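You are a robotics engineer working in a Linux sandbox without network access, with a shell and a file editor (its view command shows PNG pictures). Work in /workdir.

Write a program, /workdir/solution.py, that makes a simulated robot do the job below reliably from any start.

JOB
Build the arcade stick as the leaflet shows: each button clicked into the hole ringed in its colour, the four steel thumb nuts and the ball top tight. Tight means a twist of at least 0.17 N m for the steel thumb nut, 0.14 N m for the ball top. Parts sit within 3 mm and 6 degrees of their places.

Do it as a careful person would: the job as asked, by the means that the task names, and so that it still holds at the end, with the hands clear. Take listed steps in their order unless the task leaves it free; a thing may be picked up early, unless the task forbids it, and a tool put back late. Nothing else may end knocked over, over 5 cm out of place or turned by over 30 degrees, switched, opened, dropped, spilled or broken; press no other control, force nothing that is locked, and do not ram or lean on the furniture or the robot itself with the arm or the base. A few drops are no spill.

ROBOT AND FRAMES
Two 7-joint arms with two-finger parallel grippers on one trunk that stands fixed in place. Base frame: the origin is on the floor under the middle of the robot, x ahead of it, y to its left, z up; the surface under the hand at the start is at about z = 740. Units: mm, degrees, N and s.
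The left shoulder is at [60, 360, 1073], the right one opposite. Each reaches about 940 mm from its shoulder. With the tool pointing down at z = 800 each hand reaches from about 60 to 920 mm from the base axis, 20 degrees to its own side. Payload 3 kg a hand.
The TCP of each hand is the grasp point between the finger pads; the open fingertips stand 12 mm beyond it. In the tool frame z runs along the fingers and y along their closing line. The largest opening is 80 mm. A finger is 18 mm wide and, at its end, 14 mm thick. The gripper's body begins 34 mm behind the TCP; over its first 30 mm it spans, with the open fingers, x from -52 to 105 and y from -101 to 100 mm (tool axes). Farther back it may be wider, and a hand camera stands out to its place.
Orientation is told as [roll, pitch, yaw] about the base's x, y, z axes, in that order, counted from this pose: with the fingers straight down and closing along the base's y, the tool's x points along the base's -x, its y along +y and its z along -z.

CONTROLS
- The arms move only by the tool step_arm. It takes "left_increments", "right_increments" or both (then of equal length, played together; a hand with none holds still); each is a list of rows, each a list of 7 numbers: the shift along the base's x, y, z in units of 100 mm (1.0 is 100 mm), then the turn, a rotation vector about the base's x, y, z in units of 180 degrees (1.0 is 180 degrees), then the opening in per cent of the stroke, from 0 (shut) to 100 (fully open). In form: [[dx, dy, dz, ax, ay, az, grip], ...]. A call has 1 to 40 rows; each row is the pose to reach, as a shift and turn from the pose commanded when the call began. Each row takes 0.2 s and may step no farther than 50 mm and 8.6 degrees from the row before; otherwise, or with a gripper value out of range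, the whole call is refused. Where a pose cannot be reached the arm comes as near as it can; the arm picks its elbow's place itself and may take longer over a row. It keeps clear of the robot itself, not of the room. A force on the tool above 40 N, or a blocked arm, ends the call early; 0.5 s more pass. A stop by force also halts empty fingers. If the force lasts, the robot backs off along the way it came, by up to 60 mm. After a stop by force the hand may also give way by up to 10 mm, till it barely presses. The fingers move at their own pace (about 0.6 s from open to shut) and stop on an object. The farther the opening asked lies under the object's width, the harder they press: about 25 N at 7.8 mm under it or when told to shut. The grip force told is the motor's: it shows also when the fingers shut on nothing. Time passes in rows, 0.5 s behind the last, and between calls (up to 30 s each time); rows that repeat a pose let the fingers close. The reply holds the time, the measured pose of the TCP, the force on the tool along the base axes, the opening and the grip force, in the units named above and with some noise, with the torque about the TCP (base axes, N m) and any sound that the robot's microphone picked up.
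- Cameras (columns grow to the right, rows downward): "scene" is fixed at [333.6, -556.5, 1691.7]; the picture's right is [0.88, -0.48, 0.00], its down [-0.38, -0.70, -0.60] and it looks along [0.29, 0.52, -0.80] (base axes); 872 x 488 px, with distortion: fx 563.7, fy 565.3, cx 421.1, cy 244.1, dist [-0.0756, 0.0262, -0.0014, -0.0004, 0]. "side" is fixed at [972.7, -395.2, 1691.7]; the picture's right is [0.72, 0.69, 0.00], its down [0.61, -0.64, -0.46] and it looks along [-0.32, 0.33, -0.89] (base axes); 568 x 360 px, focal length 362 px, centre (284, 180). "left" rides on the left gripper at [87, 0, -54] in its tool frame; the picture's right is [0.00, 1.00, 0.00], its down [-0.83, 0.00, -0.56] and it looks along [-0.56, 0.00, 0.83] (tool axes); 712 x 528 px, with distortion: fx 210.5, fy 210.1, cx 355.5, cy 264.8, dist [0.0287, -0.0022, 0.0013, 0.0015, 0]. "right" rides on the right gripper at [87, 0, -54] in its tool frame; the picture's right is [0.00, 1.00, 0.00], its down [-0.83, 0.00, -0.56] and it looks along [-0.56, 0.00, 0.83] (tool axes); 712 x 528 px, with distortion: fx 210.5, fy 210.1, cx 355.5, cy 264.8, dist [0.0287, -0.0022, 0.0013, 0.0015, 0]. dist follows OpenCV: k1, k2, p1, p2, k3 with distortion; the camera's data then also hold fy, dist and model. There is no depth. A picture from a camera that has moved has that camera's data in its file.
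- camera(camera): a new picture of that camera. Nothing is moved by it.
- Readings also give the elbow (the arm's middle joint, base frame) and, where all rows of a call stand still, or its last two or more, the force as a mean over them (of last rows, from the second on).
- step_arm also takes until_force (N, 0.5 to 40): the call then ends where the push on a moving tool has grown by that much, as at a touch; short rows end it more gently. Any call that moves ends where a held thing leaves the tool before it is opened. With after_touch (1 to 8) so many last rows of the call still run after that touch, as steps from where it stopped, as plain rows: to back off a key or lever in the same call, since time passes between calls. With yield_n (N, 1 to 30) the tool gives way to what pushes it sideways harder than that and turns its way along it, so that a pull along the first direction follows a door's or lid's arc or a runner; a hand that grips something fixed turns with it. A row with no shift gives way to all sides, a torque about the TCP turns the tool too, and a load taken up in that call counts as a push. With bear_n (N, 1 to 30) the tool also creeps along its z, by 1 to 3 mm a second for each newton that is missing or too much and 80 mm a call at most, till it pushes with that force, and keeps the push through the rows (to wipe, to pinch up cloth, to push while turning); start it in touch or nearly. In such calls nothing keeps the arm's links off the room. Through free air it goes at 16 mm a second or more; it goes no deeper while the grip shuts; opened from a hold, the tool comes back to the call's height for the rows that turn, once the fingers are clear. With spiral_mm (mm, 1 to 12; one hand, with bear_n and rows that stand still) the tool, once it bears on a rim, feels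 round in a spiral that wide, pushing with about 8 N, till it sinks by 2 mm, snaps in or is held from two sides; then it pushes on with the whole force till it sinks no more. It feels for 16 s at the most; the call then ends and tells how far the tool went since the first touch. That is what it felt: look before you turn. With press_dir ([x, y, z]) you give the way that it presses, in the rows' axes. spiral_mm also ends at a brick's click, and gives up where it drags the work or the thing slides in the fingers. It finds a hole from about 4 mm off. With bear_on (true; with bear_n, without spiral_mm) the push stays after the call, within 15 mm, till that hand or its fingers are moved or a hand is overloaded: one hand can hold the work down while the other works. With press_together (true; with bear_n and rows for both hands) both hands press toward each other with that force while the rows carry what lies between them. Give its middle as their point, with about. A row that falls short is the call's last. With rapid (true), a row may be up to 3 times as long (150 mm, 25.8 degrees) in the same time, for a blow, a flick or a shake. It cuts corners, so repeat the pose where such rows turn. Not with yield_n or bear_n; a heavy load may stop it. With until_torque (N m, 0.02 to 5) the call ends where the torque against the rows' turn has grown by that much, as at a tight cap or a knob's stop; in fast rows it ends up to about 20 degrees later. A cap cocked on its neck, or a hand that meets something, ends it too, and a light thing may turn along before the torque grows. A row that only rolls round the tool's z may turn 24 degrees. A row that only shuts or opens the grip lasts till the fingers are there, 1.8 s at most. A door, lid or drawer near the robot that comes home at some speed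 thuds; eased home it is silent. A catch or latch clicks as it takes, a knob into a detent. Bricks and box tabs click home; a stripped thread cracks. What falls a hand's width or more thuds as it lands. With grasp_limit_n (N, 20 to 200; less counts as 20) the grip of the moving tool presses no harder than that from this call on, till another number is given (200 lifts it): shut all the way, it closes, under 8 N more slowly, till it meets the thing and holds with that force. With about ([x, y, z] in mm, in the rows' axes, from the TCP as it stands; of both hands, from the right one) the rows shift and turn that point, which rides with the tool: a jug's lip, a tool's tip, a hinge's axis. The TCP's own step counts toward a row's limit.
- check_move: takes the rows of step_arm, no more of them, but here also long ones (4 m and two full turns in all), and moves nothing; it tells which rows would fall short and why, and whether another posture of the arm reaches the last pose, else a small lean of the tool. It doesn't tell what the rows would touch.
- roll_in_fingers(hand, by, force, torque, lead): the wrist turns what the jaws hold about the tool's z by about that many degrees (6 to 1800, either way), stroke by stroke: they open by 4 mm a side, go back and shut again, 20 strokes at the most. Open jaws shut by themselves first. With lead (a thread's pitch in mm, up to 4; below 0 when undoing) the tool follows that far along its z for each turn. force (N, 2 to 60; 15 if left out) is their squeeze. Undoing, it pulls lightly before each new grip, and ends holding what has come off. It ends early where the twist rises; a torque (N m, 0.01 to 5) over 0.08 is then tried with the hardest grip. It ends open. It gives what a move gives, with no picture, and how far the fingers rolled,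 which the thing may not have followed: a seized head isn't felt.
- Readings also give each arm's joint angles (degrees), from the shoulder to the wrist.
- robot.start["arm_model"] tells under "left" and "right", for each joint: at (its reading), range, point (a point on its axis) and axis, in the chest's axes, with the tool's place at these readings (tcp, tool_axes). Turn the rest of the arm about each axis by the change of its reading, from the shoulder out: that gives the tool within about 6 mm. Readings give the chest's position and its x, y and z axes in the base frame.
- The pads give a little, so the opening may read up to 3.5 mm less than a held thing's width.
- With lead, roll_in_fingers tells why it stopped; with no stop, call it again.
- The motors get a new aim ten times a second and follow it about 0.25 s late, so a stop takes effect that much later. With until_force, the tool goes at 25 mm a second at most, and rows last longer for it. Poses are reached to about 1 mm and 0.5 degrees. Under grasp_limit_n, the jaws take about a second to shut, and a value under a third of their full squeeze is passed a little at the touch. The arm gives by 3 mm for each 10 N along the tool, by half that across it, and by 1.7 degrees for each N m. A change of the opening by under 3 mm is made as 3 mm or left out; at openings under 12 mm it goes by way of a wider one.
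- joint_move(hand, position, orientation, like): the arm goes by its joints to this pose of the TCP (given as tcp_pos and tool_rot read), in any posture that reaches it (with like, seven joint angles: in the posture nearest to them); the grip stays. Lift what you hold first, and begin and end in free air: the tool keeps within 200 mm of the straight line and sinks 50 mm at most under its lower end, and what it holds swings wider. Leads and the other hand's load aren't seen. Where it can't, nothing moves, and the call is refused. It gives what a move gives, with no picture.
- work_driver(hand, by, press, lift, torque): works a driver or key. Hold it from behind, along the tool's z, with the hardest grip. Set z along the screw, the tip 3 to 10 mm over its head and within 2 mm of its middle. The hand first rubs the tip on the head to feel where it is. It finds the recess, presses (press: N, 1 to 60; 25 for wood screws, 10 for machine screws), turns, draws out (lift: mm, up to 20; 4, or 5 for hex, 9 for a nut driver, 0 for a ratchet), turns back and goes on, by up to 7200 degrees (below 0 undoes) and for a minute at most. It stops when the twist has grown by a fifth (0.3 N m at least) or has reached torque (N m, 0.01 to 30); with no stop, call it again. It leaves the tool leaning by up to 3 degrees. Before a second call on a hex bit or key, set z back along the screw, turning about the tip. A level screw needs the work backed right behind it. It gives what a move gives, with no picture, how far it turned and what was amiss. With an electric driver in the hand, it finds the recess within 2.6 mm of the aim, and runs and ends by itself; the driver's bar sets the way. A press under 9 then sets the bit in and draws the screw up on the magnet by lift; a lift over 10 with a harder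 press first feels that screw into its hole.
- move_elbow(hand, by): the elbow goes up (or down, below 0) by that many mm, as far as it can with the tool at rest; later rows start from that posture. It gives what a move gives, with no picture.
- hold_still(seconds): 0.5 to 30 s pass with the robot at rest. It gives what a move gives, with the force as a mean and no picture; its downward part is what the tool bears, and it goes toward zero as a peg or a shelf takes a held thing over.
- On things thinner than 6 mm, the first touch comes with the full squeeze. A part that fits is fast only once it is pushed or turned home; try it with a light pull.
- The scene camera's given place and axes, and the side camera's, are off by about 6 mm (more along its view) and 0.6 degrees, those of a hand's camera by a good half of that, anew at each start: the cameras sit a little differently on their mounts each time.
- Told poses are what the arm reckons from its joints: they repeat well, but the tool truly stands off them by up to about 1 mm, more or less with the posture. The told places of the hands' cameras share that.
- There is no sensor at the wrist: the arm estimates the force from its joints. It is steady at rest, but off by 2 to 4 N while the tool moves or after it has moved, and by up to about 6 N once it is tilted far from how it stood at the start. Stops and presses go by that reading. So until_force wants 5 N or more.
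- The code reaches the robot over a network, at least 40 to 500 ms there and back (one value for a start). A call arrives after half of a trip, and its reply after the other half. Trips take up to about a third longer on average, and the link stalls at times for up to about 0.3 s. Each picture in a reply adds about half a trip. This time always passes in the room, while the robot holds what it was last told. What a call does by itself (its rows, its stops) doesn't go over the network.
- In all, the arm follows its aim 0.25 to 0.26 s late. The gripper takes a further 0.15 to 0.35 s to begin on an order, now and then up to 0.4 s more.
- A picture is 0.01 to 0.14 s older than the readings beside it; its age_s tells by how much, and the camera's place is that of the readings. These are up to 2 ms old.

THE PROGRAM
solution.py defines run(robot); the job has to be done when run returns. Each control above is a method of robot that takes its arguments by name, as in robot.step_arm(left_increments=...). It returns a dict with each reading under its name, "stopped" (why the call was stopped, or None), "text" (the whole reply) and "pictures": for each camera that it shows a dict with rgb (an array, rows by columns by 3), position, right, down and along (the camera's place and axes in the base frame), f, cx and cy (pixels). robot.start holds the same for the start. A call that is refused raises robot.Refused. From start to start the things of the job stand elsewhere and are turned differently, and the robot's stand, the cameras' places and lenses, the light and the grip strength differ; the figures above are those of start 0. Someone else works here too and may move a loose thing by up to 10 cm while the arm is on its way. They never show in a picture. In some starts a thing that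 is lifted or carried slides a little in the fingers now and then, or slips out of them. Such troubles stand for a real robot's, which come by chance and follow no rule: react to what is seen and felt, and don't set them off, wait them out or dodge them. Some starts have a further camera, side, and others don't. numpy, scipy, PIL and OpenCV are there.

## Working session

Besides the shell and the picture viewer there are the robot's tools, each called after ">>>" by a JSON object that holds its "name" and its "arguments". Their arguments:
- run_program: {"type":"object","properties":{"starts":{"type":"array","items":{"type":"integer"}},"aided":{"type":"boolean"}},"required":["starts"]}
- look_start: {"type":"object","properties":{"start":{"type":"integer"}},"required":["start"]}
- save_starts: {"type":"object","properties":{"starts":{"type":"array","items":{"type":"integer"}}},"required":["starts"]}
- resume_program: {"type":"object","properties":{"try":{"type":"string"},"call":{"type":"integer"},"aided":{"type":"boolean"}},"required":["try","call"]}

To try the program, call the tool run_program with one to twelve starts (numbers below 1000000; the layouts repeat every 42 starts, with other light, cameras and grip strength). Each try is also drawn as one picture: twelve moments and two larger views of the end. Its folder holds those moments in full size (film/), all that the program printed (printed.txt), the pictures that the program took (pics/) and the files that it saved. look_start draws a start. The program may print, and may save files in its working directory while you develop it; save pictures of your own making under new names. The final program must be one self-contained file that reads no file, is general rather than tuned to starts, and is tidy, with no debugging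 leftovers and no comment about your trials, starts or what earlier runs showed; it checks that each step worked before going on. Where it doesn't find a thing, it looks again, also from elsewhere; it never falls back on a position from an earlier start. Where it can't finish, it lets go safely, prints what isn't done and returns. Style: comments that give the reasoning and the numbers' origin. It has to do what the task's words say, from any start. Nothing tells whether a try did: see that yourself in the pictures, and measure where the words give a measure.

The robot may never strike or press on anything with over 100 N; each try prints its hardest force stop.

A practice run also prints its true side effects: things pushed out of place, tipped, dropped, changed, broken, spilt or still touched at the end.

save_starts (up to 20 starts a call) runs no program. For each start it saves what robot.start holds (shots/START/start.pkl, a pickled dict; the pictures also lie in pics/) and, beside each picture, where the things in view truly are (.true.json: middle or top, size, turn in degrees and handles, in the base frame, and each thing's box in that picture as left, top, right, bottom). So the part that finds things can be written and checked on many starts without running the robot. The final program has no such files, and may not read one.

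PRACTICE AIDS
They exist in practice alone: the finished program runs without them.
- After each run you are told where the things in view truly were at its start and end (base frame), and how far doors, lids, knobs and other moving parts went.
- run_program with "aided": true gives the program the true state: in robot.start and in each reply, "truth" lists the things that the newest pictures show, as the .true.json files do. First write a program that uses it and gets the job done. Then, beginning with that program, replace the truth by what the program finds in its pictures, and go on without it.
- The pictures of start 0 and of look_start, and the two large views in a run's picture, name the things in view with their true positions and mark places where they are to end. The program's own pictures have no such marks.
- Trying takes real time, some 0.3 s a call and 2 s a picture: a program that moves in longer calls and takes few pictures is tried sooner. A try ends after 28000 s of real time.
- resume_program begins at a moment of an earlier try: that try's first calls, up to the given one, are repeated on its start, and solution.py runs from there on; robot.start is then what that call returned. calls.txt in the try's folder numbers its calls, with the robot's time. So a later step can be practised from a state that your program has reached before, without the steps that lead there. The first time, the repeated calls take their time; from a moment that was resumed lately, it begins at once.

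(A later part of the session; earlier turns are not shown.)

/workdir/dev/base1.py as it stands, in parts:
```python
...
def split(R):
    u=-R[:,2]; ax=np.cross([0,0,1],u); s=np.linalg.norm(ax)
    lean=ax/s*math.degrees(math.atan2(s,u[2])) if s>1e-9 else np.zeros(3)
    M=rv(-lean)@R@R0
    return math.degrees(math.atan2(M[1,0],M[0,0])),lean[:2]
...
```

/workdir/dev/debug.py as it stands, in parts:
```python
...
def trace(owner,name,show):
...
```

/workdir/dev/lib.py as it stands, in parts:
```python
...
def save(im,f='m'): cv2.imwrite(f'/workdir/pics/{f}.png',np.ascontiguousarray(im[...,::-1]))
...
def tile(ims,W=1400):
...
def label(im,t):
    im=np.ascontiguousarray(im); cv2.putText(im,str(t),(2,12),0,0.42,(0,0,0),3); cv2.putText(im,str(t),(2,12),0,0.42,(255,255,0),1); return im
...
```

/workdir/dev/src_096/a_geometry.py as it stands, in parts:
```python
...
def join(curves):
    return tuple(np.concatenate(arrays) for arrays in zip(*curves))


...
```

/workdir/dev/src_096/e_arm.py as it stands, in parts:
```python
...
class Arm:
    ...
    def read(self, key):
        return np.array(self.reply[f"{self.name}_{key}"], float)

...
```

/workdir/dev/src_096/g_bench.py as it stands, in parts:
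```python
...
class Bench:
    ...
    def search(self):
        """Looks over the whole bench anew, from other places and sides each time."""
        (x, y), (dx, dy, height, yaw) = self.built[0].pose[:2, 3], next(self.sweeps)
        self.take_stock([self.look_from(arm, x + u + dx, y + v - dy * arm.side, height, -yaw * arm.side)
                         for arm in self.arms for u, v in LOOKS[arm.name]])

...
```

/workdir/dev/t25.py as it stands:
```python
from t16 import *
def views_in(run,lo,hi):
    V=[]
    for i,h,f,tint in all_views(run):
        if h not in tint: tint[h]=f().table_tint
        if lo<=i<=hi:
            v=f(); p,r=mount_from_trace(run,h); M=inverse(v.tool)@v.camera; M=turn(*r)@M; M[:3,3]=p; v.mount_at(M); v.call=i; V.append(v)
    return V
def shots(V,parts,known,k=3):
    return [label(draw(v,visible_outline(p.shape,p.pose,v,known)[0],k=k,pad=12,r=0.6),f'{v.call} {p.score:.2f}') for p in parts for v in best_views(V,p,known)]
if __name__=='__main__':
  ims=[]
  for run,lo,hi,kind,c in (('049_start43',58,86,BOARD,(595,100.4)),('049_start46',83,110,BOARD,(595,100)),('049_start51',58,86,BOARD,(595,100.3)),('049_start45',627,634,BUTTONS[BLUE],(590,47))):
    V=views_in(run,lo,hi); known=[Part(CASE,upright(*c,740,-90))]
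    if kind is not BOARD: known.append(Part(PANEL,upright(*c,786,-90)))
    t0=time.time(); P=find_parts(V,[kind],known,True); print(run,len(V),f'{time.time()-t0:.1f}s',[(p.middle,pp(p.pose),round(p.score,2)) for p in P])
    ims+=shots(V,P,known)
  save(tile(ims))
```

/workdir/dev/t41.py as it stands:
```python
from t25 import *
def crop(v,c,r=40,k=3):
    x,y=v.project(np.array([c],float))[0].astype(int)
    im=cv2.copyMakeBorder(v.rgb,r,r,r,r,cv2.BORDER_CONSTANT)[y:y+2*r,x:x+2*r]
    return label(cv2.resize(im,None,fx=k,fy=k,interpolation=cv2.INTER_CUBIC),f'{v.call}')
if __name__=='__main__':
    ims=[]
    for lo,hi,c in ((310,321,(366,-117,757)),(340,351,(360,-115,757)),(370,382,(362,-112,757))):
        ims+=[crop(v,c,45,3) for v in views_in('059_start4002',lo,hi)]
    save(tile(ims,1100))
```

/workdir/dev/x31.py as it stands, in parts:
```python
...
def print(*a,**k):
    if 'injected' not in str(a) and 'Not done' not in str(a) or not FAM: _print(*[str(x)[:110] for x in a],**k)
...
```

```bash
cd /workdir/dev; cut -c1-200 /workdir/runs/096_start189/trace.txt | grep -v lift_elbow | head -40; echo; grep -n "sleeve grips" -A200 /workdir/runs/096_start191/trace.txt | grep -v "lift_elbow" | cut -c1-140 | awk 'NR<32 || (NR>46 && NR<68)'; cat src/f_plan.py
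```

```text
49 85s take_stock panel 554,311 0.80; board 762,36 0.93; thumb  480,98 0.83; thumb  656,-256 0.78; ball t 862,-351 0.97; blue b 613,-194 0.76; yellow 791,-301 0.76; red bu 410,-118 0.75; yellow 642,-3
49 85s survey case (595.7,-0.1,740.9) y-90.1 t0.2 mounts [ 84.79   3.68 -55.44][-0.12  0.48  0.03] [ 86.81   0.11 -54.33][ 0.06  0.03 -0.35]
50 85s best_grasp board grips left cost 2.0 w43.2 at (747.6,37.0,771.3) y-5.0 t0.5 to (576.1,-45.0,770.0) y-0.1 t0.2
54 115s follow (761.8,35.6,756.0) y-94.9 t0.5 0.97 e0.97 True
56 118s follow (761.8,35.3,755.9) y-94.9 t0.7 0.90 e0.95 True
59 124s touch left -0.5 (747.7,37.1,770.3) y-4.8 t0.7 F[0.6 0.4 2.6]  
61 126s pick [-14.54  -0.07  15.05] [ 0.07  0.09 90.26] w43.3 f24.8
64 130s check_held [-14.54  -0.06  15.07] [ 0.61  0.96 90.25] w43.3
64 130s locate (595.2,-0.5,740.7) y-90.1 t0.0
65 132s STOP step_arm stopped in row 3 (left hand): the held thing left the tool; the commanded pose is now the measured one
65 132s mount TROUBLE the board has slipped out of the fingers
81 176s verify board first [711. -30. 755.]t174 s1.00 L1.00 NO YES [711. -30. 753.]t173 s0.97 L0.97
81 176s take_stock panel 554,311 0.80; thumb  480,98 0.83; thumb  656,-256 0.78; ball t 862,-351 0.97; blue b 613,-194 0.76; yellow 791,-301 0.76; red bu 410,-118 0.75; yellow 642,-341 0.73; black  48
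81 176s recover done
81 176s best_grasp board grips none
81 176s best_grasp board pinches none
81 176s best_grasp board pinches none
81 176s best_grasp board presses none
81 176s mount TROUBLE there is no way to grasp the board
97 237s verify board first [711. -29. 753.]t170 s0.94 L0.94 NO YES [709. -25. 753.]t172 s0.94 L0.94
97 237s take_stock panel 554,311 0.80; thumb  480,98 0.83; thumb  656,-256 0.78; ball t 862,-351 0.97; blue b 613,-194 0.76; yellow 791,-301 0.76; red bu 410,-118 0.75; yellow 642,-341 0.73; black  48
97 237s recover done
97 237s best_grasp board grips none
97 237s best_grasp board pinches none
97 237s best_grasp board pinches none
97 237s best_grasp board presses none
97 237s mount TROUBLE there is no way to grasp the board
113 297s verify board first [711. -29. 754.]t169 s0.93 L0.93 NO YES [711. -30. 753.]t172 s1.00 L1.00
113 297s take_stock panel 554,311 0.80; thumb  480,98 0.83; thumb  656,-256 0.78; ball t 862,-351 0.97; blue b 613,-194 0.76; yellow 791,-301 0.76; red bu 410,-118 0.75; yellow 642,-341 0.73; black  4
113 297s recover done
113 297s best_grasp board grips none
113 297s best_grasp board pinches none
113 297s best_grasp board pinches none
113 297s best_grasp board presses none
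113 297s mount TROUBLE there is no way to grasp the board
129 356s verify board first [709. -25. 753.]t169 s0.94 L0.94 NO YES [709. -25. 753.]t173 s0.99 L0.99
129 356s take_stock panel 554,311 0.80; thumb  480,98 0.83; thumb  656,-256 0.78; ball t 862,-351 0.97; blue b 613,-194 0.76; yellow 791,-301 0.76; red bu 410,-118 0.75; yellow 642,-341 0.73; black  4
129 356s recover done
129 356s best_grasp board grips none
129 356s best_grasp board pinches none

235:629 1285s best_grasp sleeve grips left cost 1.7 w12.8 at (729.2,239.6,772.5) y-0.0 t0.0 to (592.0,125.7,816.5) y-75.9 t0.0
237-632 1290s follow (729.8,239.6,740.6) y-0.0 t0.0 1.00 e1.00 True
238-634 1293s follow (729.7,239.6,740.4) y0.0 t0.0 0.92 e0.92 True
239-636 1298s touch left 0.0 (729.7,239.6,772.4) y0.1 t0.1 F[-0.5 -1.  -2.6]  
240-638 1299s pick [-0.09 -0.12 32.04] [ 0.08 -0.08  0.15] w12.9 f27.5
241-641 1304s check_held [-0.09 -0.12 32.03] [ 0.08 -0.08  0.15] w12.9
242-641 1304s locate (595.3,48.7,740.2) y-90.9 t0.0
243-641 1304s locate_shaft [-76.03  -4.3    6.  ]
244-643 1307s check_held [-0.09 -0.12 32.06] [ 0.08 -0.08  0.15] w12.9
245-643 1307s locate_shaft [-74.97  -4.23   6.  ]
246-648 1318s touch left 4.4 (592.8,124.2,816.3) y-75.9 t0.2 F[-0.5 -0.3 -2.6] stop 
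247-648 1318s lower ok
248-652 1323s locate (595.3,48.8,740.2) y-91.0 t0.0
249-652 1323s mount ok
250-655 1330s best_grasp washer grips right cost 2.3 w36.4 at (736.0,-64.0,766.8) y30.0 t2.9 to (592.3,123.8,803.2) y89.0 t0.0
251-657 1335s follow (736.9,-63.9,757.5) y0.0 t2.9 0.68 e0.86 True
252-659 1338s follow (736.9,-63.9,757.1) y-0.0 t0.5 0.55 e0.73 True
253-662 1343s touch left -0.6 (736.9,-63.7,765.5) y30.2 t0.4 F[-1.  -1.8  0.6]  
254-664 1344s pick [-0.13 -0.01  8.57] [ 0.24  0.5  30.14] w36.9 f27.9
255-667 1351s check_held [-0.2  -0.02  8.55] [-0.54  1.59 30.14] w36.9
256-667 1351s locate (595.6,49.8,741.1) y-90.8 t0.0
257-667 1351s locate_shaft [-74.44  -3.91   6.  ]
258-669 1354s check_held [-0.27  0.    8.52] [-0.46  1.84 30.14] w36.9
259-669 1354s locate_shaft [-73.8   -3.83   6.  ]
260-673 1360s touch left 24.7 (592.7,124.0,828.3) y89.4 t2.3 F[ 0.2 -1.7 -0.2] stop 
261-678 1366s touch left 24.6 (592.7,123.0,828.2) y89.4 t1.7 F[-0.1 -0.5  0.2] stop 
262-683 1372s touch left 23.2 (592.8,124.5,826.8) y89.4 t2.0 F[-1.4 -1.8 -1.3] stop 
263-687 1376s touch left 23.7 (592.9,123.2,827.3) y89.4 t1.7 F[-1.  -1.5  0.9] stop 
264-693 1383s touch left 21.3 (592.2,124.4,824.9) y89.5 t2.1 F[-1.2 -0.3 -1. ] stop 
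265-698 1389s touch left 22.6 (593.6,123.2,826.2) y89.1 t1.6 F[-1.2 -0.3  0.2] stop 
266-703 1395s touch left 22.2 (592.4,122.6,825.8) y89.2 t2.1 F[ 0.  -0.6 -0.7] stop 
282-782 1486s touch left 21.5 (591.1,124.9,825.1) y89.3 t2.0 F[ 1.3  0.3 -0.6] stop 
283-782 1486s lower TROUBLE the washer does not go in
284-782 1486s mount TROUBLE the washer does not go in
285-787 1500s touch left 11.7 (364.6,-60.9,752.8) y90.1 t0.2 F[-0.3 -0.9 -0.4] stop 
286-788 1502s put_down ok
288-802 1536s take_stock ball t 416,-196 0.96; washer 365,-61 1.00 MISSING []
289-802 1536s recover done
290-803 1536s best_grasp washer grips right cost 3.2 w36.4 at (364.6,-60.6,752.4) y90.0 t0.0 to (592.9,123.6,806.1) y89.2 t0.0
292-807 1542s follow (364.5,-59.3,741.0) y60.0 t0.0 0.80 e1.00 True
293-809 1546s follow (364.3,-59.3,740.7) y59.9 t1.1 0.73 e0.88 True
294-812 1550s touch left 1.5 (363.7,-59.2,753.2) y90.2 t0.9 F[-0.8 -0.4  3.2]  
295-814 1552s pick [ 0.5   0.07 12.22] [-0.01 -0.07 30.1 ] w36.9 f27.7
296-817 1558s check_held [ 0.44  0.1  12.5 ] [-0.15 -0.07 30.1 ] w36.9
297-817 1558s locate (595.5,49.9,740.7) y-90.7 t0.0
298-817 1558s locate_shaft [-73.69  -4.08   6.  ]
299-819 1561s check_held [ 0.3   0.12 12.46] [-0.14  0.28 30.1 ] w36.9
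300-819 1561s locate_shaft [-73.15  -3.87   6.  ]
301-824 1568s touch left 25.1 (592.8,123.3,832.3) y89.6 t0.1 F[-0.9 -0.8 -0.7] stop 
302-828 1573s touch left 24.9 (592.9,122.9,832.1) y89.1 t0.2 F[-1.8 -0.1 -0.9] stop 
303-833 1578s touch left 25.0 (593.4,123.9,832.2) y89.6 t0.2 F[-1.4 -0.8 -1.6] stop 
304-838 1584s touch left 25.1 (593.7,123.5,832.3) y89.1 t0.2 F[-0.8 -0.6  0. ] stop 


# ---------------------------------------------------------------- choosing grasps

ANY_YAW = tuple(range(0, 360, 15))
SOME_LEAN = tuple(range(-20, 21, 5))


@dataclasses.dataclass
class Grip:
    """A way to hold a part that lets it be set in."""
    place: tuple            # the TCP in the part's frame
    width: float            # what the shut fingers read
    opening: float          # the opening to go down with, and to let go
    yaws: tuple = ANY_YAW
    leans: tuple = (0,)     # about the closing line, for reach or room

    def hold(self, yaw, lean):
        """The tool in the part's frame. It leans about a point 5 mm up the pads, and rises
        where a finger's corner would come down on what lies under the part."""
        x, y, z = self.place
        angle, floor = math.radians(abs(lean)), min(z - TIP, 3)
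        pivot = max(z - TIP + 5, floor + 5 * math.cos(angle) + 9 * math.sin(angle))
        return upright(x, y, pivot, yaw) @ turn(0, lean, 0) @ shift(0, 0, TIP - 5) @ DOWN


GRIPS = {
    # The board is too thin for a sure hold, so it is taken by its long connector: at the ends, or at the sides.
    BOARD: [Grip((0, -14.5, 15), 43.2, 54, (90, 270), SOME_LEAN), Grip((-5, -12.5, 15), 6.3, 18, (0, 180), SOME_LEAN)],
    LEVER: [Grip((0, 0, 62), 8.8, 26, leans=SOME_LEAN)],
    # The web between two holes at the panel's middle: off its rest, or off the table.
    PANEL: [Grip((0.85, -5.25, z), 20, 32, (58, 238)) for z in (4, 12.6)],
    NUT: [Grip((0, 0, 13.2), 21.3, 32)],
    # Held by its plunger, a button is pushed home by the fingertips on its flange.
    SMALL_BUTTON: [Grip((0, 0, 37), 18, 25)],
    **{kind: [Grip((0, 0, 37), 23.2, 30)] for kind in BUTTONS.values()},
    SLEEVE: [Grip((0, 0, 32), 12.8, 24, leans=SOME_LEAN)],
    WASHER: [Grip((0, 0, 9), 36.4, 48, leans=SOME_LEAN), Grip((0, 0, 11), 36.4, 48)],   # off its peg, or off a floor
    BALL: [Grip((0, 0, 19.7), 31.9, 44)],
}

# The gripper's rounded body in four steps, the block on its back, the camera in two, and the wrist.
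HAND = [Box(-15, 15, -93, 93, -100, -34), Box(-18, 18, -102, 102, -100, -38), Box(-24, 24, -104, 104, -100, -48),
        Box(-32, 32, -104, 104, -100, -64), Box(-53, 0, -21, 21, -100, -45), Box(74, 98, -16, 16, -100, -49),
        Box(0, 106, -16, 16, -130, -58), Box(-80, 80, -80, 80, -300, -100)]
LEAST_ROOM = 2.0        # twice the usual error of a found part
MOST_DROP = 4.0         # a part may be let go this far over the table, where the fingertips reach below it
BARRED = 100.0          # a cost that no usable grasp comes near


def skyline(parts):
    """The highest point of these parts over every 2 mm cell: all that a hand from above can meet."""
    points = np.concatenate([carry(part.pose, part.shape.cloud) for part in parts])
    points = points[np.argsort(-points[:, 2])]
    return points[np.unique(np.round(points[:, :2] / 2) @ [1, 10000], return_index=True)[1]]


def corners(tool, boxes):
    return carry(tool, np.concatenate([box.corners for box in boxes]))


def lowest(tool, boxes):
    return corners(tool, boxes)[:, 2].min()


def alike(pose, other):
    return gap(pose, other) < 25 and np.linalg.norm(rotvec_of(inverse(other) @ pose)) < 25


def room(tool, opening, obstacles):
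    """The least gap between the gripper and the table or obstacles, up to 25 mm.

    The fingertips may come right down to what lies under them. The body is given 3 mm extra,
    since the things that it passes over are known less well.
    """
    fingers, local = finger_boxes(opening), carry(inverse(tool), obstacles)
    local = local[(local[:, 2] < TIP + 0.3) & (np.abs(local[:, :2]).max(1) < 131)]
    near = local[(np.abs(local[:, 0]) < 34) & (np.abs(local[:, 1]) < opening / 2 + 52)]
    high = local[local[:, 2] < -6]
    return min(*(box.distance(near).min(initial=25) for box in fingers),
               *(box.distance(high).min(initial=28) - 3 for box in HAND),
               lowest(tool, HAND) - TABLE_Z, 10 * (lowest(tool, fingers) - TABLE_Z + 0.5))


def pinch(cloud, tool):
    """What the fingers get hold of when they shut on a cloud of points with the tool about here.

    Gives the tool centred on it, the width, and a flaw that is 0 for a square hold at the
    pads' middle and 3 or more where the thing might squirt out or be missed.
    """
    local = carry(inverse(tool), cloud)
    swept = local[(np.abs(local[:, 0]) < 10.5) & (local[:, 2] > -6.5) & (local[:, 2] < TIP + 1)]
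    sure = swept[(np.abs(swept[:, 0]) < 7.5) & (swept[:, 2] > -3.5) & (swept[:, 2] < TIP - 2.5)]
    if len(sure) < 2 or np.ptp(sure[:, 1]) < 5:
        return tool, 0.0, math.inf
    low, high = sure[:, 1].min(), sure[:, 1].max()
    sides = [sure[np.abs(sure[:, 1] - face) < 1][:, ::2] for face in (low, high)]       # where each pad touches
    askew = np.linalg.norm(sides[0][:, None] - sides[1], axis=2).min() / (high - low)
    astray = max(np.linalg.norm(side.mean(0) - [0, 3]) for side in sides)
    flaw = 8 * askew + (np.ptp(swept[:, 1]) - (high - low)) + (astray / 5) ** 2
    return tool @ shift(0, (low + high) / 2, 0), high - low, flaw


# Which way is up in the tool's frame, for the leans and rolls with which a part may be put down.
UPS = np.array([turn(roll, 0, 0)[:3, :3] @ turn(0, lean, 0)[:3, :3] @ -UP
                for lean in range(-60, 61, 5) for roll in range(-20, 21, 5)])


def best_lie(shape, hold, opening):
    """How a part that is held so is best laid on the plane z = 0, and at what cost. It should
    stand, or fall on its foot when let go; where the hand can't turn that far, it comes nearer to that."""
    ups = np.vstack([UP, UPS @ hold[:3, :3].T])
    floor = (shape.cloud @ ups.T).min(0)
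    body, tips = ((corners(hold, boxes) @ ups.T).min(0) - floor for boxes in (HAND, finger_boxes(opening)))
    tilts, slants = (np.degrees(np.arccos(np.clip(ups @ axis, -1, 1))) for axis in (UP, -hold[:3, 2]))
    costs = (np.where(tilts < shape.steady, 5 * tilts / shape.steady, 10 + tilts / 5) + slants / 20
             + np.maximum(-tips, 0) / 2 + BARRED * ((tips < -MOST_DROP) | (body < 6)))
    best = costs.argmin()
    return shape.laid(turn(*unit(np.cross(ups[best], UP)) * tilts[best])), costs[best]


@dataclasses.dataclass
class Grasp:
    cost: float
    arm: Arm
    part: Part
    hold: np.ndarray        # the tool in the part's frame
    width: float            # 0 where the shut fingertips only press on the part
    opening: float
    mounts: bool            # a Grip; other grasps only take the part to a better spot
    lie: np.ndarray         # how the part is put down, in the frame of its place
    target: np.ndarray = None

    @property
    def tool(self):
        return self.part.pose @ self.hold

    @property
    def standoff(self):
        """How far back along its z the tool has the fingertips 10 mm clear of the part."""
        local = carry(inverse(self.hold), self.part.shape.cloud)
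        return TIP + 10 - local[np.abs(local[:, 0]) < 15, 2].min()


class Planner:
    """Rates ways to take a part by reach and room. shunned: tool poses at which a grasp has failed."""

    def __init__(self, arms, part, others, shunned, way_out=np.eye(4)):
        self.arms, self.part, self.shunned, self.way_out = arms, part, shunned, way_out
        self.obstacles, self.known = skyline(others), {}
        away = np.linalg.norm((self.obstacles - part.middle)[:, :2], axis=1)
        # The hand comes from above and can't get under anything, so what stands close by is filled downward.
        below = np.concatenate([self.obstacles[away < 80] - depth * UP for depth in (12, 25, 37)])
        self.nearby = np.concatenate([self.obstacles[away < 220], below[below[:, 2] > part.middle[2] - 8]])

    def cost(self, arm, tool, opening, obstacles):
        """Under BARRED where the pose will do; beyond that it still tells how much is amiss."""
        amiss = arm.overreach(tool)
        if amiss > 12:
            return math.inf
        space, stretch, twist = room(tool, opening, obstacles), arm.stretch(tool), abs(arm.twist(tool))
        amiss = max(amiss, 0) + max(LEAST_ROOM - space, 0)
        return (10 / max(space, LEAST_ROOM) + max(0, stretch - 660) / 30 + 0.3 * (twist / YAW_PLAY) ** 4
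                + max(0, twist - 135) / 10 + (BARRED + amiss) * (amiss > 0))

    def rated(self, arm, hold, width, opening, extra, lie=None):
        tool = self.part.pose @ hold
        cost = self.cost(arm, tool, opening, self.nearby) + extra + 3 * sum(alike(tool, bad) for bad in self.shunned)
        if cost < BARRED and gap(self.way_out, np.eye(4)) > 0:
            cost += self.cost(arm, self.way_out @ tool, width + 2, self.nearby)
        return Grasp(cost, arm, self.part, hold, width, opening, lie is None, np.eye(4) if lie is None else lie)

    def grips(self):
        for (rank, grip), arm in itertools.product(enumerate(GRIPS[self.part.kind]), self.arms):
            for yaw, lean in itertools.product(grip.yaws, grip.leans):
                yield self.rated(arm, grip.hold(yaw, lean), grip.width, grip.opening, rank + abs(lean) / 6)

    def pinches(self):
        """Any hold will do to set a part aside. Holds are drawn at random, and the best are varied.

        A hold is the pads' middle, and the hand's yaw, its lean about the closing line and its roll.
        """
        chance, cloud = np.random.default_rng(len(self.shunned)), carry(self.part.pose, self.part.shape.cloud)
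        back, tried = inverse(self.part.pose), []

        def rate(draw):
            tool = upright(*draw[:4]) @ turn(0, draw[4], 0) @ turn(draw[5], 0, 0) @ shift(0, 0, 3) @ DOWN
            arms = [arm for arm in self.arms if arm.overreach(tool) < 30]
            tool, width, flaw = pinch(cloud, tool) if arms else (tool, 0, math.inf)
            if flaw < 8 and width < 68:
                lie, extra = best_lie(self.part.shape, back @ tool, round(width + 9))
                extra += (flaw + BARRED * (flaw > 3) + abs(draw[4]) / 20 + abs(draw[5]) / 6
                          + np.linalg.norm(tool[:2, 3] - cloud[:, :2].mean(0)) / 25)
                tried.extend((self.rated(arm, back @ tool, width - 0.8, round(width + 9), extra, lie), draw) for arm in arms)

        for _ in range(5000):
            rate(np.array([*chance.choice(cloud) + chance.normal(0, 2, 3), chance.uniform(0, 360),
                           chance.uniform(-50, 55), chance.normal(0, 12)]))
        for scale in (1, 1, 0.7, 0.7, 0.4, 0.4):
            for _, draw in sorted(tried, key=lambda pair: pair[0].cost)[:40] * 6:
                rate(draw + scale * chance.normal(0, [2, 2, 1.5, 6, 5, 4]))
        return [grasp for grasp, _ in tried]

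    def presses(self):
        """Ways to set the shut fingertips on the part's middle. Their end is 18 by 29 mm."""
        cloud, (x, y, _) = carry(self.part.pose, self.part.shape.cloud), self.part.middle
        top = cloud[np.linalg.norm(cloud[:, :2] - [x, y], axis=1) < 17, 2].max()
        for arm, yaw, lean in itertools.product(self.arms, ANY_YAW, range(-30, 31, 10)):
            tool = upright(x, y, top + 9 * math.sin(math.radians(abs(lean))), yaw) @ turn(0, lean, 0) @ shift(0, 0, TIP) @ DOWN
            yield self.rated(arm, inverse(self.part.pose) @ tool, 0, 0, abs(lean) / 6)

    def errands(self, grasps, places):
        """The best of these grasps, each with the two targets that suit its arm best."""
        for grasp in sorted(grasps, key=lambda grasp: grasp.cost)[:80]:
            # A part that is set aside has to end otherwise than it lay, or nothing is gained.
            targets = [target for target in (place @ grasp.lie for place in places)
                       if grasp.cost < BARRED and (grasp.mounts or not alike(target, self.part.pose))]
            for more, k in sorted((self.end_cost(grasp, target @ grasp.hold), k) for k, target in enumerate(targets))[:2]:
                if more < BARRED:
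                    yield dataclasses.replace(grasp, cost=grasp.cost + more, target=targets[k])

    def end_cost(self, grasp, tool):
        drop = min(MOST_DROP, max(0, TABLE_Z - lowest(tool, finger_boxes(grasp.opening))))
        key = grasp.arm.name, grasp.opening, (np.round(tool, 2) + 0.0).tobytes()
            self.known[key] = self.cost(grasp.arm, raised(tool, drop), grasp.opening, self.obstacles) + drop / 2

    def has_way(self, grasp):
        """Whether the hand also has room on its way down to the part, up with it and down to the target."""
        ways = [grasp.tool @ shift(0, 0, -grasp.standoff * share) for share in (0.5, 1)]
        ways += [raised(end, z) for end in (ways[1], self.way_out @ grasp.tool, grasp.target @ grasp.hold) for z in (12, 25, 50)]
        return all(room(tool, grasp.opening, self.obstacles) >= LEAST_ROOM for tool in ways)
```

```bash
cd /workdir/dev; python3 t90.py 096_start189 712,-28,748 60 90; cp /workdir/pics/m.png /workdir/pics/n.png; cat t90.py
```

```text
9
from t41 import *
run=sys.argv[1]; p=np.array([float(x) for x in sys.argv[2].split(',')]); V=views_in(run,int(sys.argv[3]),int(sys.argv[4])); T=[]
for v in V:
    c=v.camera; q=(p-c[:3,3])@c[:3,:3]
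    if q[2]<40 or np.linalg.norm(q)>330: continue
    u=356+210*q[0]/q[2]; w=265+210*q[1]/q[2]
    if not(50<u<660 and 50<w<470): continue
    h=int(max(25,min(50,210*55/np.linalg.norm(q))))
    T.append(label(cv2.resize(v.rgb[int(w)-h:int(w)+h,int(u)-h:int(u)+h][::-1,::-1],(150,150)),v.call))
print(len(T)); T=T[::1+len(T)//70]
save((255*(tile(T,1500)/255.)**0.7).astype(np.uint8))
```

View /workdir/pics/n.png

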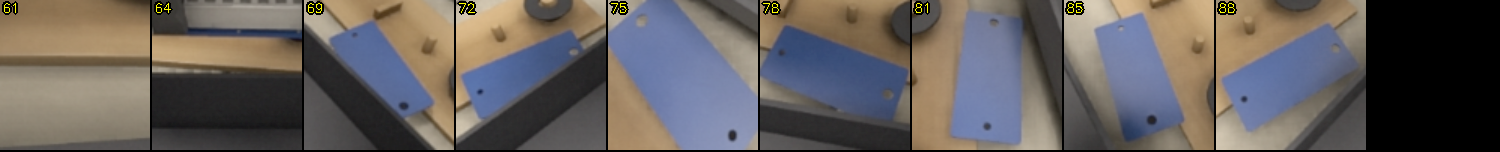

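```bash
cd /workdir/dev; grep -n "sleeve grips" -A400 /workdir/runs/096_start191/trace.txt | grep -v "lift_elbow\| touch " | cut -c1-130 | awk 'NR>38' | head -70; for r in /workdir/runs/09[146]_*; do python3 - "$r" <<'E'
import sys,re
L=open(sys.argv[1]+'/trace.txt').read().split('\n')
out=[];on=False
for l in L:
    m=re.search('best_grasp (sleeve|washer|ball top) grips (.)',l)
    if m and 'none' not in l: on=m.group(1)[0]+m.group(2);n=0;sh=[]
    if on and ' touch ' in l: n+=1
    if on and 'locate_shaft' in l: sh.append(','.join('%.1f'%float(x) for x in re.findall(r'-?\d+\.\d*',l.split('locate_shaft')[1])[:2]))
    if on and (' mount ' in l): out.append(f'{on}{n-1} '+' '.join(sh));on=False
print(sys.argv[1][-3:],' | '.join(out[:4]))
E
done
```

```text
328-949 1727s take_stock ball t 416,-196 0.96; washer 365,-60 1.00 MISSING []
329-949 1727s recover done
330-950 1727s best_grasp washer grips right cost 3.2 w36.4 at (365.4,-60.2,752.4) y89.5 t0.0 to (592.6,123.1,805.7) y89.3 t0.0
331-953 1731s follow (365.3,-59.7,741.0) y59.5 t0.0 0.80 e1.00 True
332-955 1734s follow (365.3,-59.7,740.6) y59.5 t1.3 0.72 e0.86 True
334-961 1742s pick [ 0.64 -0.01 12.25] [-0.13  0.37 30.24] w36.5 f27.9
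335-963 1745s STOP step_arm stopped in row 9 (right hand): the held thing left the tool; the commanded pose is now the measured on
336-963 1745s mount TROUBLE the washer has slipped out of the fingers
337-979 1782s verify washer first [416.  53. 742.]t0 s0.77 L0.88 NO YES [416.  52. 742.]t1 s0.69 L0.78
338-979 1782s take_stock ball t 416,-196 0.96; washer 416,52 0.69 MISSING []
339-979 1782s recover done
340-980 1782s best_grasp washer grips right cost 3.5 w36.4 at (415.9,52.5,752.4) y30.0 t0.8 to (592.6,123.1,805.7) y89.3 t0.0
341-983 1788s follow (416.1,52.5,741.1) y0.0 t0.8 0.85 e1.00 True
342-985 1791s follow (416.1,52.5,740.5) y0.0 t1.8 0.68 e0.80 True
344-991 1799s pick [-0.55 -0.   13.26] [-0.14 -0.08 30.03] w35.7 f27.8
345-993 1802s STOP step_arm stopped in row 7 (right hand): the held thing left the tool; the commanded pose is now the measured on
346-993 1802s mount TROUBLE the washer has slipped out of the fingers
347-1009 1836s verify washer first [453. 132. 742.]t1 s0.77 L0.87 NO YES [454. 132. 742.]t1 s0.73 L0.80
348-1009 1836s take_stock ball t 416,-196 0.96; washer 454,132 0.73 MISSING []
349-1009 1836s recover done
350-1010 1836s best_grasp washer grips right cost 4.0 w36.4 at (453.6,132.4,752.4) y15.0 t0.8 to (592.6,123.1,805.7) y89.3 t0.0
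351-1013 1842s follow (454.2,132.5,741.1) y0.0 t0.8 0.85 e1.00 True
352-1015 1846s follow (454.2,132.5,740.6) y0.0 t1.0 0.77 e0.87 True
354-1019 1851s pick [ 0.34 -0.08 12.79] [ 0.13  0.16 15.1 ] w36.5 f28.2
355-1022 1856s check_held [ 0.28 -0.07 12.98] [-0.18  0.23 15.11] w35.7
356-1022 1856s locate (595.2,49.9,740.6) y-90.9 t0.0
357-1022 1856s locate_shaft [-73.44  -3.59   6.  ]
358-1023 1857s STOP step_arm stopped in row 5 (right hand): the held thing left the tool; the commanded pose is now the measured o
359-1023 1857s mount TROUBLE the washer has slipped out of the fingers
360-1039 1890s verify washer first [593. 182. 792.]t0 s0.75 L0.82 NO YES [593. 182. 792.]t1 s0.76 L0.82
361-1039 1890s take_stock ball t 416,-196 0.96; washer 593,182 0.76 MISSING []
362-1039 1890s recover done
363-1042 1897s best_grasp washer grips left cost 3.2 w36.4 at (593.3,182.2,803.0) y-150.0 t0.9 to (592.7,123.4,805.6) y-75.9 t0.0
364-1044 1902s follow (593.0,181.6,790.9) y0.0 t0.9 0.85 e1.00 True
365-1046 1905s follow (593.0,181.7,790.2) y0.0 t1.0 0.83 e0.95 True
367-1051 1911s pick [-0.82  0.06 12.42] [   0.57   -0.3  -149.97] w35.7 f28.3
368-1054 1916s check_held [-0.87  0.02 12.49] [   1.56   -0.25 -149.97] w35.7
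369-1054 1916s locate (595.1,48.8,740.2) y-90.9 t0.0
370-1054 1916s locate_shaft [-73.42  -3.86   6.  ]
371-1055 1918s STOP step_arm stopped in row 8 (left hand): the held thing left the tool; the commanded pose is now the measured on
372-1055 1918s mount TROUBLE the washer has slipped out of the fingers
373-1077 1961s verify washer first [534. 114. 785.]t18 s0.63 L0.74 NO [534. 114. 785.]t18 s0.00 L0.00 [534. 145. 787.]t11 s0.00 L0
374-1077 1961s take_stock ball t 416,-196 0.96 MISSING ['washer']
376-1106 2011s verify washer first [533. 115. 787.]t8 s0.61 L0.71 NO [533. 115. 787.]t8 s0.00 L0.00 YES
377-1106 2011s take_stock ball t 416,-196 0.96 MISSING ['washer']
378-1106 2011s search done
384-1151 2092s verify washer first [529.  83. 785.]t12 s0.41 L0.48 NO [529.  83. 785.]t12 s0.00 L0.00 [537. 145. 790.]t9 s0.00 L0.
385-1151 2092s take_stock ball t 416,-196 0.96 MISSING ['washer']
386-1151 2092s search done
387-1151 2092s recover done
392-1178 2131s verify nothing NO YES
393-1178 2131s take_stock ball t 416,-196 0.96 MISSING ['washer']
394-1178 2131s search done
397-1207 2184s verify washer first [534. 102. 788.]t7 s0.29 L0.43 NO [534. 102. 788.]t7 s0.00 L0.00 YES
398-1207 2184s take_stock ball t 416,-196 0.96 MISSING ['washer']
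399-1207 2184s search done
404-1251 2267s verify washer first [519.  -2. 787.]t38 s0.28 L0.37 NO [519.  -2. 777.]t42 s0.09 L0.15 [534. 101. 789.]t12 s0.11 L0
405-1251 2267s take_stock ball t 416,-196 0.96; washer 242,295 0.39 MISSING []
406-1251 2267s search done
407-1251 2267s best_grasp washer grips none
408-1252 2267s can_follow NO left hand would fall short: row 8, 9, 10, 11, 12, 13, 14, 15, 16, 17, 18, 19, 20, 21, 22, 23 (row 8: 
409-1253 2267s can_follow NO left hand would fall short: row 8, 9, 10, 11, 12, 13, 14, 15, 16, 17, 18, 19, 20, 21, 22, 23 (row 8: 
411-1257 2276s can_follow NO left hand would fall short: row 7, 8, 9, 10, 11, 12, 13, 14, 15, 16, 17, 18, 19, 20, 21, 22 (row 7: j
412-1258 2276s can_follow NO left hand would fall short: row 7, 8, 9, 10, 11, 12, 13, 14, 15, 16, 17, 18, 19, 20, 21, 22 (row 7: j
413-1259 2276s can_follow NO left hand would fall short: row 7, 8, 9, 10, 11, 12, 13, 14, 15, 16, 17, 18, 19, 20, 21, 22 (row 7: j
414-1260 2276s can_follow NO left hand would fall short: row 7, 8, 9, 10, 11, 12, 13, 14, 15, 16, 17, 18, 19, 20, 21, 22 (row 7: j
415-1261 2276s can_follow NO left hand would fall short: row 7, 8, 9, 10, 11, 12, 13, 14, 15, 16, 17, 18, 19, 20, 21, 22, 23 (row 
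416-1262 2276s can_follow NO left hand would fall short: row 7, 8, 9, 10, 11, 12, 13, 14, 15, 16, 17, 18, 19, 20, 21, 22 (row 7: j
417-1263 2276s can_follow NO left hand would fall short: row 7, 8, 9, 10, 11, 12, 13, 14, 15, 16, 17, 18, 19, 20, 21, 22 (row 7: j
418-1264 2276s can_follow NO left hand would fall short: row 7, 8, 9, 10, 11, 12, 13, 14, 15, 16, 17, 18, 19, 20, 21, 22 (row 7: j
143 sr1 -75.6,-3.6 -75.5,-3.6 | wr1 -75.8,-3.7 -76.2,-4.0 | br0 -76.0,-3.7 -76.0,-3.5
144 sl1 -76.1,-4.6 -75.5,-4.1 | wl8 -75.3,-4.0 -75.8,-4.0 | br0  | bl0 -75.4,-3.9 -74.5,-2.9
154 sr1 -76.3,-4.5 -75.8,-5.2 | wr1 -75.3,-5.3 -74.5,-4.7 | br0 -75.1,-4.8 -75.3,-4.5
156 sr1 -76.0,-3.9 -76.6,-3.6 | wr5 -76.4,-3.8 -77.5,-3.1 | br0 -77.4,-3.3 -78.7,-2.8
157 sr2 -75.9,-3.6 -75.1,-4.4 | wr1 -75.5,-4.2 -75.4,-4.0 | br0 -75.4,-4.0 -74.6,-3.8
158 sr1 -76.1,-3.8 -75.3,-4.1 | wr1 -75.1,-4.0 -75.6,-4.1 | br0 -75.7,-4.6 -76.3,-4.6
159 sl3 -75.8,-3.6 -76.6,-4.3 | wr3 -76.1,-3.9 -75.7,-3.7 | br0 -75.6,-4.1 -76.9,-3.3
160 sr1 -75.2,-3.4 -75.0,-3.8 | wr1 -75.5,-3.4 -74.4,-4.3 | br0 -74.4,-4.4 -74.9,-3.6
172 sr1 -75.6,-3.2 -75.7,-3.0 | wr23 -75.7,-3.4 -75.4,-2.9 | wr11 -75.4,-2.7 -75.2,-3.3 | br0 -75.0,-3.1 -75.8,-2.7
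214 sr1 -75.4,-3.5 -75.2,-3.6 | wr1 -74.8,-2.9 -75.3,-2.9 | br0 -74.7,-2.8 -75.1,-3.2
t46 sl1 -75.4,-4.0 -75.1,-4.2 | wl2 -75.0,-4.1 -75.7,-4.4 | br0 -75.8,-4.4 -75.7,-3.5
t55 sl0  | sl1 -75.7,-4.2 -75.8,-4.9 | wr1 -76.0,-4.7 -76.0,-4.7 | br0 -75.7,-4.6 -75.8,-4.8
161 sr0  | sl1 -75.9,-4.0 -76.2,-3.9 | wr1 -75.9,-3.4 -75.0,-3.8 | br0 -75.1,-3.6 -75.2,-3.6
162 sr1 -75.8,-4.2 -74.7,-4.7 | wr1 -74.5,-4.6 -75.1,-4.5 | br0 -74.7,-4.4 -75.6,-4.6
163 sr1 -76.3,-3.8 -75.4,-4.2 | wr2 -75.6,-4.6 -76.1,-3.6 | br0 -75.7,-3.6 -76.6,-3.4
164 sr2 -75.7,-3.5 -76.3,-3.2 | wl1 -75.8,-3.3 -75.7,-4.3 | br0 -75.3,-4.1 -75.5,-4.0
165 sr1 -76.2,-4.4 -75.4,-4.2 | wr1 -76.3,-4.4 -75.7,-4.6 | br0 -75.7,-4.8 -75.5,-4.5
166 sr1 -76.5,-4.0 -76.2,-5.4 | wr4 -76.0,-5.2 -75.7,-5.3 | br0 -76.1,-5.3 -76.5,-4.4
167 sr1 -76.4,-4.3 -75.8,-3.5 | wr9 -75.8,-3.8 -75.0,-3.1 | br0 -74.9,-2.9 -75.7,-2.5
168 sr2 -76.5,-4.2 -76.1,-4.4 | wr4 -76.8,-3.8 -76.4,-4.0 | br0 -76.3,-4.2 -76.7,-3.4
169 sr3 -75.8,-3.6 -75.2,-4.5 | wr3 -75.5,-4.7 -75.5,-4.8 | br0 -75.7,-4.7 -76.7,-5.1
170 sr3 -76.2,-4.1 -76.3,-4.0 | wr11 -76.0,-4.0 -75.9,-3.8 | br0 -75.8,-3.9 -75.8,-3.7
171 sr1 -76.1,-4.0 -75.9,-3.7 | wr9 -75.7,-3.9 -74.4,-3.1 | br0 -74.7,-3.2 -74.6,-2.4
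173 sr1 -76.7,-4.3 -76.4,-4.2 | wr3 -75.9,-4.5 -76.5,-2.8 | br0 -76.6,-3.0 -76.8,-2.5
188 sr1 -75.8,-3.4 -75.5,-3.6 | wr2 -76.1,-3.2 -76.7,-3.0 | br0 -76.5,-2.7 -76.9,-2.3
189 
190 sl1 -76.1,-4.4 -75.4,-4.0 | wr15 -75.5,-3.4 -75.1,-2.9 | br0 -74.7,-2.9 -75.6,-2.8
191 sl1 -76.0,-4.3 -75.0,-4.2 | wr23 -74.4,-3.9 -73.8,-3.8 | wr23 -73.7,-4.1 -73.2,-3.9 | wr0 
192 sr3 -75.8,-4.1 -75.3,-4.2 | wr3 -75.8,-3.9 -74.6,-3.9 | br0 -75.2,-4.3 -75.5,-3.5
193 sl1 -75.9,-4.0 -75.7,-5.1 | wr15 -76.2,-5.0 -76.0,-4.9 | br0 -75.9,-4.9 -76.7,-4.4
194 sl1 -76.2,-3.7 -75.2,-3.0 | wr4 -75.1,-3.8 -76.1,-3.1 | br0 -76.2,-3.4 -77.2,-3.2
195 sr1 -76.2,-3.8 -75.5,-4.4 | wr2 -75.6,-4.8 -75.7,-5.4 | br0 -75.6,-5.0 -76.3,-4.7
196 sr1 -76.8,-3.5 -76.5,-3.3 | wl1 -76.5,-3.3 -76.5,-3.6 | br0 -76.4,-3.3 -76.1,-2.8
197 sr1 -76.2,-4.7 -75.7,-4.6 | wr1 -75.6,-4.4 -75.9,-4.5 | br0 -75.9,-4.6 -76.5,-4.4
198 sr1 -75.6,-4.0 -76.3,-4.0 | wr11 -76.0,-4.0 -75.4,-4.3 | br0 -75.4,-4.8 -75.6,-4.1
199 sr3 -75.8,-4.5 -75.1,-3.2 | wr8 -75.1,-3.5 -74.4,-3.5 | br0 -74.6,-3.5 -74.9,-3.0
```

```bash
cd /workdir/dev; cat t41.py | head -30; cat > t94.py <<'E'
from t41 import *
run=sys.argv[1]; p=np.array([float(x) for x in sys.argv[2].split(',')]); T=[]
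for n in map(int,sys.argv[3:]):
  for v in views_in(run,n,n):
    c=v.camera; q=(p-c[:3,3])@c[:3,:3]
    u=356+210*q[0]/q[2]; w=265+210*q[1]/q[2]; h=45
    im=cv2.getRectSubPix(v.rgb,(2*h,2*h),(float(u),float(w)))
    T.append(label(cv2.resize(im,(360,360),interpolation=cv2.INTER_CUBIC),v.call))
save((255*(tile(T,1440)/255.)**0.7).astype(np.uint8))
E
python3 t94.py 096_start191 592,125,822 641 643 652 667 669 817 819 2281 2280
```

```text
from t25 import *
def crop(v,c,r=40,k=3):
    x,y=v.project(np.array([c],float))[0].astype(int)
    im=cv2.copyMakeBorder(v.rgb,r,r,r,r,cv2.BORDER_CONSTANT)[y:y+2*r,x:x+2*r]
    return label(cv2.resize(im,None,fx=k,fy=k,interpolation=cv2.INTER_CUBIC),f'{v.call}')
if __name__=='__main__':
    ims=[]
    for lo,hi,c in ((310,321,(366,-117,757)),(340,351,(360,-115,757)),(370,382,(362,-112,757))):
        ims+=[crop(v,c,45,3) for v in views_in('059_start4002',lo,hi)]
    save(tile(ims,1100))
```

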